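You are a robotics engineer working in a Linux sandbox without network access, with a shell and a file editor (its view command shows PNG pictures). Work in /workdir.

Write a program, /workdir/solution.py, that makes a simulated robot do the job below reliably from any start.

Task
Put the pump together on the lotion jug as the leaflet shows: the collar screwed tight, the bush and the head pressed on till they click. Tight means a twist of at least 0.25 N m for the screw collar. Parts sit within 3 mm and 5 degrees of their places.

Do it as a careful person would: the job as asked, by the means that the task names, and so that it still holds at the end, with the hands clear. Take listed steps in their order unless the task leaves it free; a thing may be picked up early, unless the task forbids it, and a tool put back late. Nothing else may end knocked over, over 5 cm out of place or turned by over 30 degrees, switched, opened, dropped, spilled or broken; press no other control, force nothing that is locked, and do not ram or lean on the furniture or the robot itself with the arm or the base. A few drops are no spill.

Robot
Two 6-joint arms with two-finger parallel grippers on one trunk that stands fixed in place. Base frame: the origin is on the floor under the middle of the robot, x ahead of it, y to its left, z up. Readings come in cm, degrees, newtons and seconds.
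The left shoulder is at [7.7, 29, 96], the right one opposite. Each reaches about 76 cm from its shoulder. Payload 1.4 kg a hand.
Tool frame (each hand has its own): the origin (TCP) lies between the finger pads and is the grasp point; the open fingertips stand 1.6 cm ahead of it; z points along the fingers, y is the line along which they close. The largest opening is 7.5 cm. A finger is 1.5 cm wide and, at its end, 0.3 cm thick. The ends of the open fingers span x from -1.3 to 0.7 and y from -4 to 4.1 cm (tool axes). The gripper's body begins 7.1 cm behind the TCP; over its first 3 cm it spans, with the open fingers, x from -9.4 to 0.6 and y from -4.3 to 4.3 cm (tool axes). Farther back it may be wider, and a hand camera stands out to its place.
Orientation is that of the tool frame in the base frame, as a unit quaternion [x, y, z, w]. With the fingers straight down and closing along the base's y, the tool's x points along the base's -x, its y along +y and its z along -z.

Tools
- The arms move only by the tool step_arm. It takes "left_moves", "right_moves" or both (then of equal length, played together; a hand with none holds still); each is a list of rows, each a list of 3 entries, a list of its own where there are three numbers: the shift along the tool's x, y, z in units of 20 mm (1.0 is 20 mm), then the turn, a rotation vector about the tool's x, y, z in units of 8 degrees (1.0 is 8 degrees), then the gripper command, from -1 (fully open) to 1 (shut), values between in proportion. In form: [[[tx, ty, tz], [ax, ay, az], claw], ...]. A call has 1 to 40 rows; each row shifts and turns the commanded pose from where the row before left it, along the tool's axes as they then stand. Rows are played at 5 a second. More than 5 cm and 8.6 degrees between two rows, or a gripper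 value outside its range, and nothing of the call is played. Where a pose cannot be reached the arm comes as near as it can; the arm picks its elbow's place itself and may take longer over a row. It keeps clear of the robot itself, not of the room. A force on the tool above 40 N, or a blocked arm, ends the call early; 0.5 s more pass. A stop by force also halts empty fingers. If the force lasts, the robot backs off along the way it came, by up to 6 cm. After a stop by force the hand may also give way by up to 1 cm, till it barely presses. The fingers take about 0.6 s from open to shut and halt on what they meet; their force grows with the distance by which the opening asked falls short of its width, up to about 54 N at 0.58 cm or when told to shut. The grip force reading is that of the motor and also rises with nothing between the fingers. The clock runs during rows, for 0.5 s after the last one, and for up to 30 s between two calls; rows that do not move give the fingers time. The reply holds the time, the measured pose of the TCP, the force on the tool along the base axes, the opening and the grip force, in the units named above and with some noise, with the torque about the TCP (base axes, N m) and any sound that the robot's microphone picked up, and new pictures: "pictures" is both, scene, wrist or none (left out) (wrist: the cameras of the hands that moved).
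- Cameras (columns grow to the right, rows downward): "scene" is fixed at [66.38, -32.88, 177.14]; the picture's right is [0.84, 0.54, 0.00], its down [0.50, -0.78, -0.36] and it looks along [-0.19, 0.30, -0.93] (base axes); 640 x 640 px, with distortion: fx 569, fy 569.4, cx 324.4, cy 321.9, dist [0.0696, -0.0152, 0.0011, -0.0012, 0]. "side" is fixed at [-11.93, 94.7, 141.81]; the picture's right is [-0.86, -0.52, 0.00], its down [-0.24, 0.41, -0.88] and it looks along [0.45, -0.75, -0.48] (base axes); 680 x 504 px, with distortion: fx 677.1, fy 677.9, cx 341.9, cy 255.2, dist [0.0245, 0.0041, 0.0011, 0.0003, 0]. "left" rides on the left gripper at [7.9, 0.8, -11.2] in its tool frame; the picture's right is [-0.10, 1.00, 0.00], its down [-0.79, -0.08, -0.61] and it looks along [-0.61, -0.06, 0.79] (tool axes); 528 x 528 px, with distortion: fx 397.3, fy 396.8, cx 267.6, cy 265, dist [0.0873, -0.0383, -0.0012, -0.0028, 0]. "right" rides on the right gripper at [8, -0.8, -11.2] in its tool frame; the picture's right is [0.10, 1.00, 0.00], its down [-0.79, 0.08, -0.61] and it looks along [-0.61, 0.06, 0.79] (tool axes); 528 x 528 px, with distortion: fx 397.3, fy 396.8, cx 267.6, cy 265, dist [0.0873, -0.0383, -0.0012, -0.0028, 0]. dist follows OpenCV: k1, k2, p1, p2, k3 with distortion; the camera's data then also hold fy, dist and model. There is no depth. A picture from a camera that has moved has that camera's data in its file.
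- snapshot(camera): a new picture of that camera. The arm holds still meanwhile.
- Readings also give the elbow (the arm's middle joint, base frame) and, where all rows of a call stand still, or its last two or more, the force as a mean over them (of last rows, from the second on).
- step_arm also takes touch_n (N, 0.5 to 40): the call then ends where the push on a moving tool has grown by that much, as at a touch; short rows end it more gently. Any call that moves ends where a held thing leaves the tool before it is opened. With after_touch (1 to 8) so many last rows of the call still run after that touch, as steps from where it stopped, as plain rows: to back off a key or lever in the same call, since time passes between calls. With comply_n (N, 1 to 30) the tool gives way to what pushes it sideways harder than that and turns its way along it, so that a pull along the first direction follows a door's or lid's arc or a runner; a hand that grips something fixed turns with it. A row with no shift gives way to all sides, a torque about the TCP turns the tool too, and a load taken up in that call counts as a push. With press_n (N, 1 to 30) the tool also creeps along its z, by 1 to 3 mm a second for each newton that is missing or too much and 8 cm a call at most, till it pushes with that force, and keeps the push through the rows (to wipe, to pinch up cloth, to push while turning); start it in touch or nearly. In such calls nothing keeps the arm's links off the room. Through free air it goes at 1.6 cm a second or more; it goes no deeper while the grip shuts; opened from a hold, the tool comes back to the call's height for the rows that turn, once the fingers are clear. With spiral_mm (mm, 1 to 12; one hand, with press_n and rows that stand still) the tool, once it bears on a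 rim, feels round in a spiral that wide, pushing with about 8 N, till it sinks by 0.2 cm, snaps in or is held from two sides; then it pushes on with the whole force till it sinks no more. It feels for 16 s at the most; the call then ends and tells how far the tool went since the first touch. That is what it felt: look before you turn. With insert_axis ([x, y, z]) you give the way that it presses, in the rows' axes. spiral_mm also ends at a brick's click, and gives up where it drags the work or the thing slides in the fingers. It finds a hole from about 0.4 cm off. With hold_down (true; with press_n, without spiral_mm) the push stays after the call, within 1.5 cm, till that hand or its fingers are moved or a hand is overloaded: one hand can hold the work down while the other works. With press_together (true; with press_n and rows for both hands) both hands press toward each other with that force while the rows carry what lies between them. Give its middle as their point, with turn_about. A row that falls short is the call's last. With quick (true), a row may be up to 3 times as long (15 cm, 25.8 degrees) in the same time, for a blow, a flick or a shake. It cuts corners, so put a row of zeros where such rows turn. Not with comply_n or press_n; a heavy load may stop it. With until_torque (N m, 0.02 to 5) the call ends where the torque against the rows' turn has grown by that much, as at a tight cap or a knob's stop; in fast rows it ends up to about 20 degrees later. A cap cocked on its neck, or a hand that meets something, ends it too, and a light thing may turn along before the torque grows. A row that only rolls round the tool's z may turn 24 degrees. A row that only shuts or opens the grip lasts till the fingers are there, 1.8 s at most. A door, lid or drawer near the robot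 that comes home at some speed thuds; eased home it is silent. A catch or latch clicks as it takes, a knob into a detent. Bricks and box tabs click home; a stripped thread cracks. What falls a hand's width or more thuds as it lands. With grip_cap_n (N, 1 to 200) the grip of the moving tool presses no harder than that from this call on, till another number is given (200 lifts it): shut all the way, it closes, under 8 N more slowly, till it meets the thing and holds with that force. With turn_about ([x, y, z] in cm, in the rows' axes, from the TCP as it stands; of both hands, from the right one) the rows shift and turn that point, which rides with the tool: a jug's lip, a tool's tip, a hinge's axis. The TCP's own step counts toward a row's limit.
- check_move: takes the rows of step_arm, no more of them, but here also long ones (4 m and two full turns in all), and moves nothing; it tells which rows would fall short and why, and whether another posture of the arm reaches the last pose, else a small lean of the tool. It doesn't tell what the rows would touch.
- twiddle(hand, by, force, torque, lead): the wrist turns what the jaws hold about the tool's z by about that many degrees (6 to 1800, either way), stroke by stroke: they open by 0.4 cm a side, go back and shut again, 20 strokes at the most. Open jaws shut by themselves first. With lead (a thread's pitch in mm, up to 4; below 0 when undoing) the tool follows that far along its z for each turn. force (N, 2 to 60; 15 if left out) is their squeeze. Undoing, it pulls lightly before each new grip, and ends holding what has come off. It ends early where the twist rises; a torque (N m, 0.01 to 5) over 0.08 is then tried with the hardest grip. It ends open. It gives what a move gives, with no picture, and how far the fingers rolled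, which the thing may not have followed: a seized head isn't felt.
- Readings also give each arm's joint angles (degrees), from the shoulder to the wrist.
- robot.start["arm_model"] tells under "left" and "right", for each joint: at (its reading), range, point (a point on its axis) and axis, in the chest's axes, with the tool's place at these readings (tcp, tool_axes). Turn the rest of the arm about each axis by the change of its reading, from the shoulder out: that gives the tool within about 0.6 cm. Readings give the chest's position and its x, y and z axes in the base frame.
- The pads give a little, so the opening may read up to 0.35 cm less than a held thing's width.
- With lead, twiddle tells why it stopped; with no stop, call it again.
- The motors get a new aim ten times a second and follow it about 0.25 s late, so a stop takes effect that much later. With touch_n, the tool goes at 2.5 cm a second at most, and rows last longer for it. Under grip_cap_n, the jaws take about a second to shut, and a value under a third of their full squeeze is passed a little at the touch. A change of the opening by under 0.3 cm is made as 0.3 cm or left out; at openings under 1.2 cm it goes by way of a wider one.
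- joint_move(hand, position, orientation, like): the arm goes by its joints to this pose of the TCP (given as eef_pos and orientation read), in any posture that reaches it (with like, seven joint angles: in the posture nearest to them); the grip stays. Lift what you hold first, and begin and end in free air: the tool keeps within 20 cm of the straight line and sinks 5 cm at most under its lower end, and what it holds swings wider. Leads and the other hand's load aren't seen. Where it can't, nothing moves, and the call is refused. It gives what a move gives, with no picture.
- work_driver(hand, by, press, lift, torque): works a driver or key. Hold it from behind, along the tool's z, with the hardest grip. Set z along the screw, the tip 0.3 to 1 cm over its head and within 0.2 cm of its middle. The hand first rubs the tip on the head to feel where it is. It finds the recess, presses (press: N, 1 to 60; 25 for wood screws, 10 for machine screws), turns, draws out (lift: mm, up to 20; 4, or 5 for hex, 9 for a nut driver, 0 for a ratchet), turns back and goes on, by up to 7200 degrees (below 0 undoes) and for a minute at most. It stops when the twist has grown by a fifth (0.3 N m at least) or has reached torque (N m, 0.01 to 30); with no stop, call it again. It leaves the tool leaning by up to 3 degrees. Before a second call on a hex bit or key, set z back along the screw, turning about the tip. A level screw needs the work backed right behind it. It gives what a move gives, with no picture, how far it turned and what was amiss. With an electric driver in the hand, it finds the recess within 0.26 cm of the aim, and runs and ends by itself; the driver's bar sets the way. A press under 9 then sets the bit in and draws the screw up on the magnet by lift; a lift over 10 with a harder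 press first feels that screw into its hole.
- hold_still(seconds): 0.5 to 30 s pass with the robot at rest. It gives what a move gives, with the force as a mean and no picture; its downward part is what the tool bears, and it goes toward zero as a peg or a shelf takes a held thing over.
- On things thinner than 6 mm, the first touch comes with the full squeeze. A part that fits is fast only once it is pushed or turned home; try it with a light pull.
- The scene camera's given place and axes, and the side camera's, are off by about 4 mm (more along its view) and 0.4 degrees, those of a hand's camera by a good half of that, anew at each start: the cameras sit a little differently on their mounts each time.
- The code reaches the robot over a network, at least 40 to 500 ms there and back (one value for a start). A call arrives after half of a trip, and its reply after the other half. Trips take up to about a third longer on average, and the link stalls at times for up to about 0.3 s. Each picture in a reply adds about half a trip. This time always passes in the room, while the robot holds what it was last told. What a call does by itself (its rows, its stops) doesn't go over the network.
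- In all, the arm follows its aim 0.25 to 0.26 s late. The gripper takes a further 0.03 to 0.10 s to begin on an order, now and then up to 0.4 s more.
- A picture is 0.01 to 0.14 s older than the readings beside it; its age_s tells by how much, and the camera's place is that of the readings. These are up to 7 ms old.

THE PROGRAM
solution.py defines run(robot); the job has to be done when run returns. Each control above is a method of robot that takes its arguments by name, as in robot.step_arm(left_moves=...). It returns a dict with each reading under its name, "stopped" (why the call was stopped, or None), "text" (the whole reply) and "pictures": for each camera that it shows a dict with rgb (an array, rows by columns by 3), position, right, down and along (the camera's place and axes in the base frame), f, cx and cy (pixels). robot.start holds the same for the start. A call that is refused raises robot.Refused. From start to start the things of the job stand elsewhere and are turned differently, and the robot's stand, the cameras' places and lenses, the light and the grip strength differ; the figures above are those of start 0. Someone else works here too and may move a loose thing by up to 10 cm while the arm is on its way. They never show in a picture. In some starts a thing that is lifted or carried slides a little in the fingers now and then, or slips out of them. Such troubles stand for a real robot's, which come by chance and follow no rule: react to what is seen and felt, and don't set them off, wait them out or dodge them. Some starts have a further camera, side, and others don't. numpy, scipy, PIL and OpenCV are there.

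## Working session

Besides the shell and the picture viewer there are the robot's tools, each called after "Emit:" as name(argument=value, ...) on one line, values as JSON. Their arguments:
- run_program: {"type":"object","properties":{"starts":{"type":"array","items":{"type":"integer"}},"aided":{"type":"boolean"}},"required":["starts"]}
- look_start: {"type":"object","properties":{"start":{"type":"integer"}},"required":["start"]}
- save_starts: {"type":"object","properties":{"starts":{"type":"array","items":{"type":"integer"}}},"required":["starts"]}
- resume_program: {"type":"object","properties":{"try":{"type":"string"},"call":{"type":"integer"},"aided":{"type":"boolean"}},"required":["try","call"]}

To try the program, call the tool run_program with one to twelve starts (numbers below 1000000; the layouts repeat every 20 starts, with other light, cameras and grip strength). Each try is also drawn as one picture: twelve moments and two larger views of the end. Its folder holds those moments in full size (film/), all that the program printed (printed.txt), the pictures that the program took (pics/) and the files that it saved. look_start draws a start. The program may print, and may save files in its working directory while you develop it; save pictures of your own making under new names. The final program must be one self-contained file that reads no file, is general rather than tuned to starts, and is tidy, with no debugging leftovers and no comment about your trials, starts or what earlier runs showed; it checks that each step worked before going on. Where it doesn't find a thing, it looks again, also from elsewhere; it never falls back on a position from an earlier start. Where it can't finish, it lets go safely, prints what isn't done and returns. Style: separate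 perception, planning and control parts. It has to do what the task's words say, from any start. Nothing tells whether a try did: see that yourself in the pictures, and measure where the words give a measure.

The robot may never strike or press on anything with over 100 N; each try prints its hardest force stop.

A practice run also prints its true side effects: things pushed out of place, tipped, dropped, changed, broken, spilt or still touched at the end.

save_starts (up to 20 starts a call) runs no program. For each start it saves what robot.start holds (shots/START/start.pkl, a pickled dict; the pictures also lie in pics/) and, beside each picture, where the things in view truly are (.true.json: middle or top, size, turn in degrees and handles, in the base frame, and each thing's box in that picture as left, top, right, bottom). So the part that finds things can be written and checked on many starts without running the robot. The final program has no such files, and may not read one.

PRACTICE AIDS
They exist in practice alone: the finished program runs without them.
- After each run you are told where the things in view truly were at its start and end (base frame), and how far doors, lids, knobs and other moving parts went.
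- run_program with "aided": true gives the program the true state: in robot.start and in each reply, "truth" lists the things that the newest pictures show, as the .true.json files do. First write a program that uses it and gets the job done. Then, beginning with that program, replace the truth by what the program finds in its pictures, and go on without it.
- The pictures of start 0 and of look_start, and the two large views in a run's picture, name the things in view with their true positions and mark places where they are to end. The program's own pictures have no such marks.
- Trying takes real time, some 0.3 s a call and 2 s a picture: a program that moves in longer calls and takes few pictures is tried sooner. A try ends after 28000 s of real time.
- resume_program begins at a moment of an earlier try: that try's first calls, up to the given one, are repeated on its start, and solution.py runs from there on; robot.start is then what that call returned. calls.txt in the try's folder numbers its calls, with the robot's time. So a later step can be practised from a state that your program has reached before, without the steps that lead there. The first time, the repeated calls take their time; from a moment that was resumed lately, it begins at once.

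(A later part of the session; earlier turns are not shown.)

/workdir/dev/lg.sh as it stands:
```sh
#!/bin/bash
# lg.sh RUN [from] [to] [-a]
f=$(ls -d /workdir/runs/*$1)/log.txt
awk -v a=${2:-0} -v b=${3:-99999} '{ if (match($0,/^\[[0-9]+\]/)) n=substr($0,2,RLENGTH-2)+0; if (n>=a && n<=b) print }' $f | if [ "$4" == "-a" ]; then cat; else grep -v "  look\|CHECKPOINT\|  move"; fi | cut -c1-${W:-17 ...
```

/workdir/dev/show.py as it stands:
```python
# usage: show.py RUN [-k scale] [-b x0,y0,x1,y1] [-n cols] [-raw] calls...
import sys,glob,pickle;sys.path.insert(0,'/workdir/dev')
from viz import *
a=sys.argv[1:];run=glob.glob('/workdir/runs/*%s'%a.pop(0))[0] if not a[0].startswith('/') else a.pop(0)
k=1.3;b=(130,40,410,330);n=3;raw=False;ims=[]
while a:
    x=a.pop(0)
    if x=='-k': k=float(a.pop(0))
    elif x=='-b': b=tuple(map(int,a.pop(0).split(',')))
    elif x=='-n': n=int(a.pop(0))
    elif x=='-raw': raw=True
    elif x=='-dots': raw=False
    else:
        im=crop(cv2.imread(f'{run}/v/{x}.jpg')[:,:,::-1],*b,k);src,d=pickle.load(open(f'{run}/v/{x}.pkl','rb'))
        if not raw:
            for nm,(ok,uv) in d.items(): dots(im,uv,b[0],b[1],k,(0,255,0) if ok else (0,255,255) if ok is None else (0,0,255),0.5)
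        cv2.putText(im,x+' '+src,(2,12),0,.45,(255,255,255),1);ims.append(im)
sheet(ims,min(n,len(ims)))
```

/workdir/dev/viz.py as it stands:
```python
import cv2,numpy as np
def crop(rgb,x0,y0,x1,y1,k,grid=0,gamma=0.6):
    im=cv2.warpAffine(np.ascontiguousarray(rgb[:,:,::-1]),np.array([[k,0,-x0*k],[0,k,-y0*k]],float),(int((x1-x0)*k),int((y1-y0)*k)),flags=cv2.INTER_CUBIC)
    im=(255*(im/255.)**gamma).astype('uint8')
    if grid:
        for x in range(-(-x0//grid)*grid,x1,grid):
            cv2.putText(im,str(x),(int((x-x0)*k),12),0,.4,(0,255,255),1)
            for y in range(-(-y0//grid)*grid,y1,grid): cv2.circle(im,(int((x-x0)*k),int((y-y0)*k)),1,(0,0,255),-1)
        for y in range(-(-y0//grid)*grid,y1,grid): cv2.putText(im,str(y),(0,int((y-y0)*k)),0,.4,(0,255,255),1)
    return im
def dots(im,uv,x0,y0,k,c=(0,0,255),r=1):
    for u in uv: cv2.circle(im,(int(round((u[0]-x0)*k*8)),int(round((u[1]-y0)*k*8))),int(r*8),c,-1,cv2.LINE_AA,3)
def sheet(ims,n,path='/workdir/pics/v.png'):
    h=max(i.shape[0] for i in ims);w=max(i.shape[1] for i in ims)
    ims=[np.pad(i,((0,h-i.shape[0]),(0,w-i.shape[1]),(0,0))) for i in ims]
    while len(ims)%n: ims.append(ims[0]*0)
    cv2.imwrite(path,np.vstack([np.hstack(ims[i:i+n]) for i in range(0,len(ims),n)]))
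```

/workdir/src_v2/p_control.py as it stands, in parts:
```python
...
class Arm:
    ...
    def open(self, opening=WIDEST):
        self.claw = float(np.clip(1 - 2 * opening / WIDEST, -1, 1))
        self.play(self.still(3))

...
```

```bash
cd /workdir; cat src/d_view.py
```

```text
# ======================================================================================
# Perception 1: pictures, and fitting a shape's outline to them
# ======================================================================================

BINS = 8


class Picture:
    """One picture with its lens. Points are given in the camera's frame."""

    def __init__(self, data):
        self.rgb = np.ascontiguousarray(data["rgb"])
        self.focal = np.array([data["f"], data.get("fy", data["f"])], float)
        self.middle = np.array([data["cx"], data["cy"]], float)
        self.dist = np.array(data.get("dist", np.zeros(5)), float)
        self.size = np.array(self.rgb.shape[1::-1])
        axes = np.column_stack([data["right"], data["down"], data["along"]])
        self.told_pose = frame(data["position"], Rotation.from_matrix(axes).as_matrix())

    @cached_property
    def edges(self):
        return Relief.of_edges(self.rgb)

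    @cached_property
    def wires(self):
        return Relief.of_wires(self.rgb)

    def project(self, points):
        xy = np.clip(points[..., :2] / np.maximum(points[..., 2:], 0.1), -1.1, 1.1)
        x, y = xy[..., 0], xy[..., 1]
        k1, k2, p1, p2, k3 = self.dist
        r2 = x * x + y * y
        radial = 1 + r2 * (k1 + r2 * (k2 + r2 * k3))
        bent = [x * radial + 2 * p1 * x * y + p2 * (r2 + 2 * x * x),
                y * radial + 2 * p2 * x * y + p1 * (r2 + 2 * y * y)]
        return np.stack(bent, -1) * self.focal + self.middle

    def rays(self, pixels):
        K = np.array([[self.focal[0], 0, self.middle[0]], [0, self.focal[1], self.middle[1]], [0, 0, 1]])
        xy = cv2.undistortPoints(np.array(pixels, float).reshape(-1, 1, 2), K, self.dist)[:, 0]
        return np.column_stack([xy, np.ones(len(xy))])

    def holds(self, pixels, border=2):
        return np.all((pixels >= border) & (pixels <= self.size - 1 - border), axis=-1)

    def flow(self, points, origin):
        """How the points' pixels move with a step (shift, turn about origin) of their body."""
        to_pixel = np.zeros((len(points), 2, 3))
        to_pixel[:, 0, 0] = to_pixel[:, 1, 1] = 1
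        to_pixel[:, :, 2] = -points[:, :2] / points[:, 2:]
        to_pixel *= (self.focal / points[:, 2:])[:, :, None]
        return np.concatenate([to_pixel, np.cross((points - origin)[:, None], to_pixel)], 2)


def sample(image, pixels, method=cv2.INTER_LINEAR):
    pixels = np.asarray(pixels, np.float32)
    flat = pixels.reshape(-1, 2)
    rows = np.resize(flat, (len(flat) // 512 + 1, 512, 2))
    values = cv2.remap(image, rows, None, method, borderMode=cv2.BORDER_REPLICATE)
    return values.reshape(-1, *image.shape[2:])[:len(flat)].reshape(pixels.shape[:-1] + image.shape[2:])


def direction_bin(normals):
    return np.round(np.arctan2(normals[:, 1], normals[:, 0]) / np.pi * BINS).astype(int) % BINS


class Relief:
    """For each pixel, how strongly and in which direction a line passes: xx, xy and yy of a tensor."""

    def __init__(self, tensor):
        self.tensor = np.dstack(tensor).astype(np.float32)
        self.floor = max(1.6, 1.6 * float(np.sqrt(np.median(self.tensor[::4, ::4, 0]))))
        self.nearness = {}

    @classmethod
    def of_edges(cls, rgb):
        soft = cv2.GaussianBlur(rgb.astype(np.float32), (0, 0), 0.6)
        gx, gy = (cv2.Scharr(soft, cv2.CV_32F, dx, 1 - dx, scale=1 / 32) for dx in (1, 0))
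        return cls([np.einsum("ijk,ijk->ij", a, b) for a, b in ((gx, gx), (gx, gy), (gy, gy))])

    @classmethod
    def of_wires(cls, rgb):
        soft = cv2.GaussianBlur(np.sqrt(rgb[..., 0].astype(np.float32)), (0, 0), 0.9)
        xx, xy, yy = (cv2.Sobel(soft, cv2.CV_32F, dx, 2 - dx, scale=-12) for dx in (2, 1, 0))
        split = np.hypot(xx - yy, 2 * xy) + 1e-6
        power = np.maximum(xx + yy + split, 0) ** 2 / 8
        return cls([power * (1 + (xx - yy) / split), power * 2 * xy / split, power * (1 - (xx - yy) / split)])

    def peaks(self, pixels, normals, reach):
        """Offsets and worth of the clearest lines across each pixel, within reach."""
        offsets = np.arange(-reach - 1, reach + 1.01, 0.5)
        spots = (pixels[:, None, None] + normals[:, None, None] * offsets[:, None, None]
                 + (normals @ [[0, 1], [-1, 0]])[:, None, None] * np.array([-1.5, 0, 1.5])[:, None])
        xx, xy, yy = sample(self.tensor, spots, cv2.INTER_CUBIC).mean(2).transpose(2, 0, 1)
        c, s = normals[:, :1], normals[:, 1:]
        power = c * c * xx + 2 * c * s * xy + s * s * yy
        across, lengthwise = np.sqrt(np.maximum(power, 0)), np.sqrt(np.maximum(xx + yy - power, 0))
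        before, here, after = across[:, :-2], across[:, 1:-1], across[:, 2:]
        clear = np.maximum(here - 1.3 * lengthwise[:, 1:-1], 0)
        worth = np.where((here > before) & (here >= after), clear ** 2 / (clear ** 2 + (2 * self.floor) ** 2), 0)
        worth *= np.minimum(1, 0.5 + here / np.maximum(here.max(1, keepdims=True), 1e-6))
        exact = offsets[1:-1] + 0.25 * (after - before) / np.maximum(2 * here - before - after, 1e-6)
        best = np.argsort(-worth, 1)[:, :4]
        return np.take_along_axis(np.clip(exact, -99, 99), best, 1), np.take_along_axis(worth, best, 1)

    def near_line(self, blur):
        """For each of some directions, how near (0 to 255) each pixel is to a line that lies across it."""
        if not self.nearness:
            xx, xy, yy = cv2.split(cv2.blur(self.tensor, (3, 3)))
            self.nearness[0] = []
            for angle in np.arange(BINS) * np.pi / BINS:
                c, s = np.float32(np.cos(angle)), np.float32(np.sin(angle))
                across = c * c * xx + 2 * c * s * xy + s * s * yy
                clear = np.maximum(across - 4 * (xx + yy - across), 0)
                self.nearness[0].append((255 * clear / (clear + np.float32(2.5 * self.floor) ** 2)).astype(np.uint8))
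        if blur not in self.nearness:
            disc = cv2.getStructuringElement(cv2.MORPH_ELLIPSE, (2 * blur - 1,) * 2)
            self.nearness[blur] = np.array([cv2.GaussianBlur(cv2.dilate(layer, disc), (0, 0), 0.7 * blur)
                                            for layer in self.nearness[0]])
        return self.nearness[blur]


class Outline:
    """The visible edge points of a shape that stands at a pose in the camera's frame."""

    def __init__(self, picture, shape, pose, hidden=None, most=320):
        eye = inv(pose)[:3, 3]
        chosen, rim = shape.outline(eye)
        points = apply(pose, shape.edges[chosen, 0])
        seen = (points[:, 2] > 3) & picture.holds(picture.project(points))
        chosen, rim, points = chosen[seen], rim[seen], points[seen]
        spacing = shape.spacing * picture.focal[0] / np.median(points[:, 2]) if len(points) else 1
        count = min(int(len(points) * min(1, spacing / 2)), 2 * most)
        keep = np.random.default_rng(0).permutation(len(points))[:count]
        keep = keep if shape.see_through else keep[~shape.blocks(shape.edges[chosen[keep], 0], eye)]
        unhidden = len(keep)
        keep = keep[~hidden(points[keep])] if hidden else keep
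        self.share_seen, self.share_framed = len(keep) / max(unhidden, 1), seen.mean()
        keep = keep[:most]
        self.picture, self.index = picture, chosen[keep]
        self.points, self.tangents = shape.edges[self.index, 0], shape.edges[self.index, 1]
        self.rim = rim[keep]
        self.weights = np.where(self.rim, 1.0, 0.6)

    def __len__(self):
        return len(self.points)

    def seen_at(self, pose):
        """Pixels, their normals, and their flow with a step of the pose."""
        points = apply(pose, self.points)
        flow = self.picture.flow(points, pose[:3, 3])
        tangents = unit(np.einsum("nij,nj->ni", flow[:, :, :3], self.tangents @ pose[:3, :3].T))
        return self.picture.project(points), tangents @ [[0, -1], [1, 0]], flow


def silhouette(shape, pose):
    """Points in the camera's frame whose pixels a shape covers, and points whose pixels lie just around it."""
    centre, back, step = apply(pose, shape.centre), inv(pose), (shape.radius + 0.5) / 13
    grid = np.stack(np.meshgrid(np.arange(-13, 14), np.arange(-13, 14), 0), -1).reshape(-1, 3) * step
    grid = grid @ rot_between(UP, centre).T + centre
    covered = shape.blocks(apply(back, 2 * grid), back[:3, 3])
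    away = cv2.distanceTransform((~covered).astype(np.uint8).reshape(27, 27), cv2.DIST_L2, 3).ravel() * step
    return grid[covered], grid[(away > 0.2) & (away < 0.5 + step)]


@dataclass
class Fit:
    """A pose in the camera's frame, and what the picture says about steps from it."""
    pose: np.ndarray
    support: float = 0.0
    count: int = 0
    share_seen: float = 0.0
    share_framed: float = 0.0
    surprise: float = 0.0
    information: np.ndarray = None
    pull: np.ndarray = None


class Fitter:
    """Fits one shape to one picture, given a guess of its pose and that guess's covariance."""

    def __init__(self, picture, relief, shape, guess, covariance, hidden):
        self.picture, self.relief, self.shape, self.hidden = picture, relief, shape, hidden
        self.guess, self.covariance = guess, covariance + 1e-10 * np.eye(6)

    def outline(self, pose):
        return Outline(self.picture, self.shape, pose, self.hidden)

    def best(self, tries=3):
        outline = self.outline(self.guess)
        if len(outline) < 8:
            return Fit(self.guess)
        fits = [self.settle(start, reach) for start, reach in self.starts(outline, tries)]
        return max(fits, key=lambda fit: fit.support - 0.004 * fit.surprise)

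    def starts(self, outline, tries):
        """Promising poses, from a random search over what the covariance allows."""
        pixels, normals, flow = (a[:110] for a in outline.seen_at(self.guess))
        weights = outline.weights[:110] / outline.weights[:110].sum()
        root = np.linalg.cholesky(self.covariance)
        sway = np.einsum("ni,nij->nj", normals, flow) @ root
        _, sizes, modes = np.linalg.svd(sway / np.sqrt(len(sway)), full_matrices=False)
        if sizes[0] < 1.2:
            return [(self.guess, 3)]
        sizes, modes = sizes[sizes > 0.4], modes[sizes > 0.4]
        moves = (flow @ root @ modes.T).reshape(-1, len(modes)).T.astype(np.float32)
        layer, random = direction_bin(normals), np.random.default_rng(0)
        count = int(np.clip(500 * np.prod(np.maximum(sizes / 6, 1)), 900, 8000))
        draws = np.vstack([np.zeros(len(modes)), random.normal(size=(count, len(modes))) * 1.4])
        for blur in [b for b in (8, 4, 2) if b < 0.6 * sizes[0]] + [1]:
            spots = pixels + (draws.astype(np.float32) @ moves).reshape(len(draws), -1, 2)
            spots = np.clip(spots + 0.5, 0, self.picture.size - 1).astype(np.int32)
            score = self.relief.near_line(blur)[layer, spots[..., 1], spots[..., 0]] @ weights / 255
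            ranked = draws[np.argsort(0.004 * np.sum(draws ** 2, 1) - score)]
            leaders = distinct(ranked[:150], sizes, 1.5 * blur + 1, 10)
            jitter = random.normal(size=(len(leaders), 70, len(modes))) * np.minimum(0.6 * blur / sizes, 0.7)
            jitter[:, 0] = 0
            draws = (leaders[:, None] + jitter).reshape(-1, len(modes))
        return [(nudge(self.guess, root @ modes.T @ draw), 4) for draw in leaders[:tries]]

    def settle(self, pose, reach):
        """Robust least squares between the outline and the nearest clear edges."""
        stiffness = np.linalg.inv(self.covariance)
        fit = Fit(pose)
        for stage, width in enumerate((reach / 2, 1.0, 0.7)):
            if stage < 2:
                outline = self.outline(pose)
            if len(outline) < 8:
                return fit
            pixels, normals, flow = outline.seen_at(pose)
            offsets, worth = self.relief.peaks(pixels, normals, int(np.ceil(2 * width)) + 1)
            worth = worth * self.picture.holds(pixels)[:, None]
            J = np.einsum("ni,nij->nj", normals, flow)
            rows, prior, step = np.arange(len(J)), gap(pose, self.guess), np.zeros(6)
            for _ in range(5):
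                match = worth / (1 + ((offsets - (J @ step)[:, None]) / width) ** 2) ** 2
                nearest = match.argmax(1)
                weights = match[rows, nearest] * outline.weights / (1.2 * width) ** 2
                information, pull = (J.T * weights) @ J, (J.T * weights) @ offsets[rows, nearest]
                step = np.linalg.solve(information + stiffness, pull + stiffness @ prior)
            pose = nudge(pose, step)
        misses = offsets - (J @ step)[:, None]
        hits = (np.minimum(1, 1.5 * worth) * np.exp(-(misses / 1.2) ** 4)).max(1)
        off = gap(self.guess, pose)
        return Fit(pose, float(np.average(hits, weights=outline.weights)), len(outline), outline.share_seen,
                   outline.share_framed, float(off @ stiffness @ off), information, pull - information @ step)


def distinct(ranked, scales, apart, most):
    """The first rows that lie apart from all those before them."""
    chosen, free = [], np.ones(len(ranked), bool)
    while free.any() and len(chosen) < most:
        chosen.append(ranked[free.argmax()])
        free &= np.linalg.norm((ranked - chosen[-1]) * scales, axis=1) > apart
    return np.array(chosen)
```

```bash
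cd /workdir; W=150 dev/lg.sh 024_start8 600 900 | grep -v TRUTH | head -70; grep -H "thud" runs/02[0-4]*/replies.txt | cut -c1-90; W=150 dev/lg.sh 024_start1 395 500 | head -30
```

```text
[602] grasp error [ 0.11  0.11  0.16 -0.11 -0.43  0.04]
[603] opening 3.66 3.76
[605] head OnTable r 12.8 ->-13/12 h0.0 w3.8
[613] head OnTable r 13.6 -13/11>-8/43 h0.0 w3.8
[615]   found head [ 50.4  -30.14  76.37] tilt 180 support 0.75
[615] SETBACK head the head does not lie as it seemed to
[617] head OnTable r 14.5 30/40>-79/26 h0.0 w2.5
[625] grasp error [-0.03  0.17  0.03  0.17  0.21  0.05]
[626] opening 2.50 2.50
[628] head OnTable r 12.9 ->-79/26 h0.0 w2.6
[636] head OnTable r 13.5 -79/24>-73/20 h0.0 w2.5
[639]   found head [ 45.46 -25.22  76.35] tilt 178 support 0.74
[639] SETBACK head the head does not lie as it seemed to
[641] head OnTable r 14.3 100/31>7/36 h0.0 w2.5
[648] grasp error [-0.01 -0.04  0.14 -0.01 -0.26 -0.15]
[649] opening 3.62 2.50
[649] SETBACK head the fingers did not shut on the head
[653] head OnTable r 14.3 101/31>7/36 h0.0 w2.5
[659] grasp error [ 0.01 -0.03  0.02 -0.08 -0.13  0.09]
[660] opening 2.48 2.50
[662] head OnTable r 12.7 ->7/34 h0.0 w2.6
[670] head OnTable r 13.7 7/16>7/16 h0.0 w2.5
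[673]   found head [ 50.72 -25.58  76.3 ] tilt 178 support 0.77
[673] SETBACK head the head does not lie as it seemed to
[675] head OnTable r 14.4 -22/41>-77/26 h0.0 w2.5
[683] grasp error [ 0.09 -0.06  0.01 -0.01 -0.1  -0.23]
[684] opening 2.50 2.50
[686] head OnTable r 12.9 ->-77/25 h0.0 w2.6
[694] head OnTable r 13.5 -77/25>73/20 h0.0 w2.5
[697]   found head [ 49.31 -24.86  76.32] tilt 178 support 0.72
[697] SETBACK head the head does not lie as it seemed to
[699] head OnTable r 14.8 87/31>34/37 h0.0 w2.5
[707] grasp error [-0.11  0.05 -0.29  0.02  0.04 -0.04]
[708] opening 2.50 2.50
[710] head OnTable r 13.0 ->34/35 h0.0 w2.6
[719] head OnTable r 13.8 40/26>9/26 h0.0 w2.5
[722]   found head [46.89 10.12 75.45] tilt 178 support 0.72
[722] SETBACK head the head does not lie as it seemed to
[724] head OnTable r 14.5 75/31>93/36 h0.0 w2.5
[732] grasp error [-0.33 -0.2  -0.27 -0.25  0.34  0.2 ]
[733] opening 2.48 2.50
[735] head OnTable r 13.1 ->93/36 h0.0 w2.6
[743] head OnTable r 13.6 94/23>-73/20 h0.0 w2.5
[746]   found head [ 50.06 -31.02  76.35] tilt 178 support 0.68
[746] SETBACK head the head does not lie as it seemed to
[748] head OnTable r 14.4 -86/32>7/36 h0.0 w2.5
[757] grasp error [ 0.01 -0.25  0.06 -0.22 -0.23 -0.08]
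[758] STOPPED stopped in row 1 (right hand): the held thing left the tool; the commanded pose is now the measured one
[758] opening 2.50 2.50
[760] GIVE UP the head would not go into place
[771] END ['head'] real 1306 cpu 278 sim 1871.30
runs/024_start16/replies.txt:[403] step_arm {'right_moves': 3, 'pictures': 'none'} time: 9
runs/024_start16/replies.txt:[446] step_arm {'left_moves': 3, 'pictures': 'none'} time: 10
runs/024_start16/replies.txt:[492] step_arm {'left_moves': 3, 'pictures': 'none'} time: 11
runs/024_start16/replies.txt:[536] step_arm {'left_moves': 14, 'pictures': 'none'} time: 1
[395]   on jug blue ball False ['1.00/10']
[398]   on jug blue ball False ['0.75/12']
```

```bash
cd /workdir; W=170 dev/lg.sh 024_start8 585 613 | head -30; python - <<'EOF'
import json,glob
for s in range(20):
    d=json.load(open(glob.glob(f'shots/{s}/pics/*scene.true.json')[0]))
    print(s,[(t['name'].split()[-1],t['centre'][:3],t.get('tilt'),t.get('yaw')) for t in (d['things'] if isinstance(d,dict) else d) if t.get('tilt',0)>4 and 'barrel' not in t['name']])
EOF
python dev/show.py 024_start8 -n 4 -k 1.5 598 600 602 605 608 610 613 615
```

```text
[587] miss [0.05 0.07 0.  ] turn 0.59 height -0.21
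[588] down False [-0.03 -0.09  0.  ] 0.03
[589] down at 0.06
[593]   on jug clip True ['0.84/203 0.84/202', '0.81/256 0.80/261']
[593] rests clip height 0.02 miss [-0.1  0.   0. ] turn 1.14
[593]    TRUTH clip [53.3, -3.0, 90.2] tilt 0 yaw -91.00 @ 593 belief-true [-0.74 -0.71 -0.01]
[593] head OnTable r 14.2 -23/43>-8/43 h0.0 w3.8
[602] grasp error [ 0.11  0.11  0.16 -0.11 -0.43  0.04]
[603] opening 3.66 3.76
[605] head OnTable r 12.8 ->-13/12 h0.0 w3.8
[613] head OnTable r 13.6 -13/11>-8/43 h0.0 w3.8
0 []
1 [('collar', [62.0, -24.9, 75.8], 16, -103.0)]
2 [('bush', [36.9, -11.2, 75.6], 90, 178.0)]
3 []
4 [('collar', [61.5, -17.9, 75.6], 10, 179.0)]
5 [('spring', [50.5, 19.8, 75.2], 90, 173.0), ('bush', [28.6, -20.5, 75.5], 68, 81.0), ('collar', [55.5, -34.3, 75.7], 12, 176.0)]
6 [('bush', [40.6, -20.0, 75.3], 24, 119.0), ('collar', [50.0, -19.8, 75.8], 16, -69.0)]
7 [('collar', [46.7, -18.4, 75.8], 15, 28.0)]
8 [('collar', [40.6, -26.2, 75.8], 15, -41.0), ('head', [68.5, -35.4, 75.3], 70, 114.0)]
9 []
10 []
11 [('spring', [37.5, 32.3, 75.2], 90, -74.0), ('clip', [66.5, -34.4, 75.3], 31, -7.0), ('bush', [41.8, -17.9, 75.3], 21, -86.0), ('collar', [38.5, -39.6, 75.7], 13, -4.0)]
12 [('spring', [62.6, 2.4, 75.2], 90, -108.0)]
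13 [('collar', [54.6, -10.0, 75.8], 16, 113.0)]
14 []
15 []
16 [('piston', [61.4, 34.0, 75.1], 94, 85.0), ('collar', [29.4, -31.3, 75.9], 18, -173.0)]
17 [('bush', [35.0, -12.0, 75.5], 68, 31.0)]
18 [('clip', [64.4, -49.0, 75.6], 23, 111.0)]
19 [][ WARN:0@0.011] global loadsave.cpp:275 findDecoder imread_('/workdir/runs/024_start8/v/598.jpg'): can't open/read file: check file path/integrity
Traceback (most recent call last):
  File "/workdir/dev/show.py", line 14, in <module>
    im=crop(cv2.imread(f'{run}/v/{x}.jpg')[:,:,::-1],*b,k);src,d=pickle.load(open(f'{run}/v/{x}.pkl','rb'))
            ~~~~~~~~~~~~~~~~~~~~~~~~~~~~~~^^^^^^^^^^
TypeError: 'NoneType' object is not subscriptable
```

View /workdir/pics/v.png

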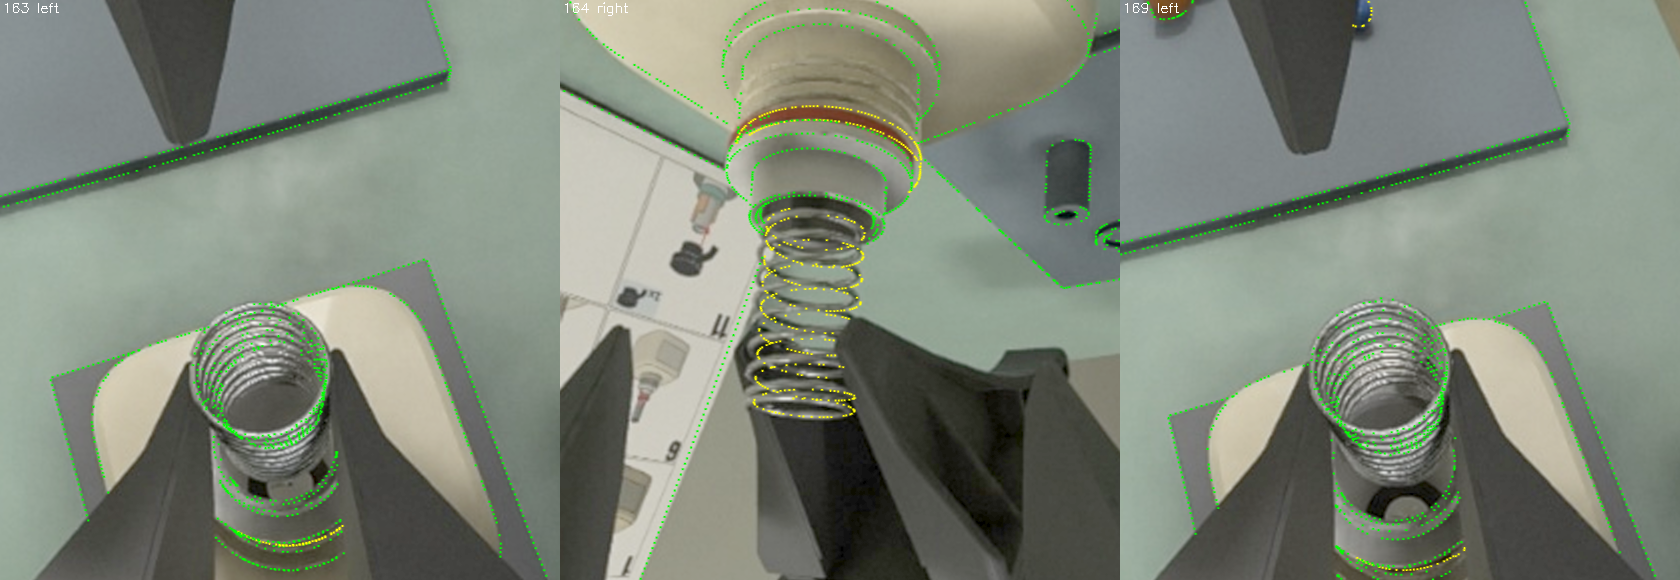

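```bash
cd /workdir; W=40 dev/lg.sh 024_start8 594 616 -a | grep look | cut -d']' -f1 | tr -d '[' | tr '\n' ' ' > /tmp/c; cat /tmp/c; python dev/show.py 024_start8 -n 4 -k 1.3 $(cat /tmp/c)
```

```text
597 599 601 605 607 609 613 615 
```

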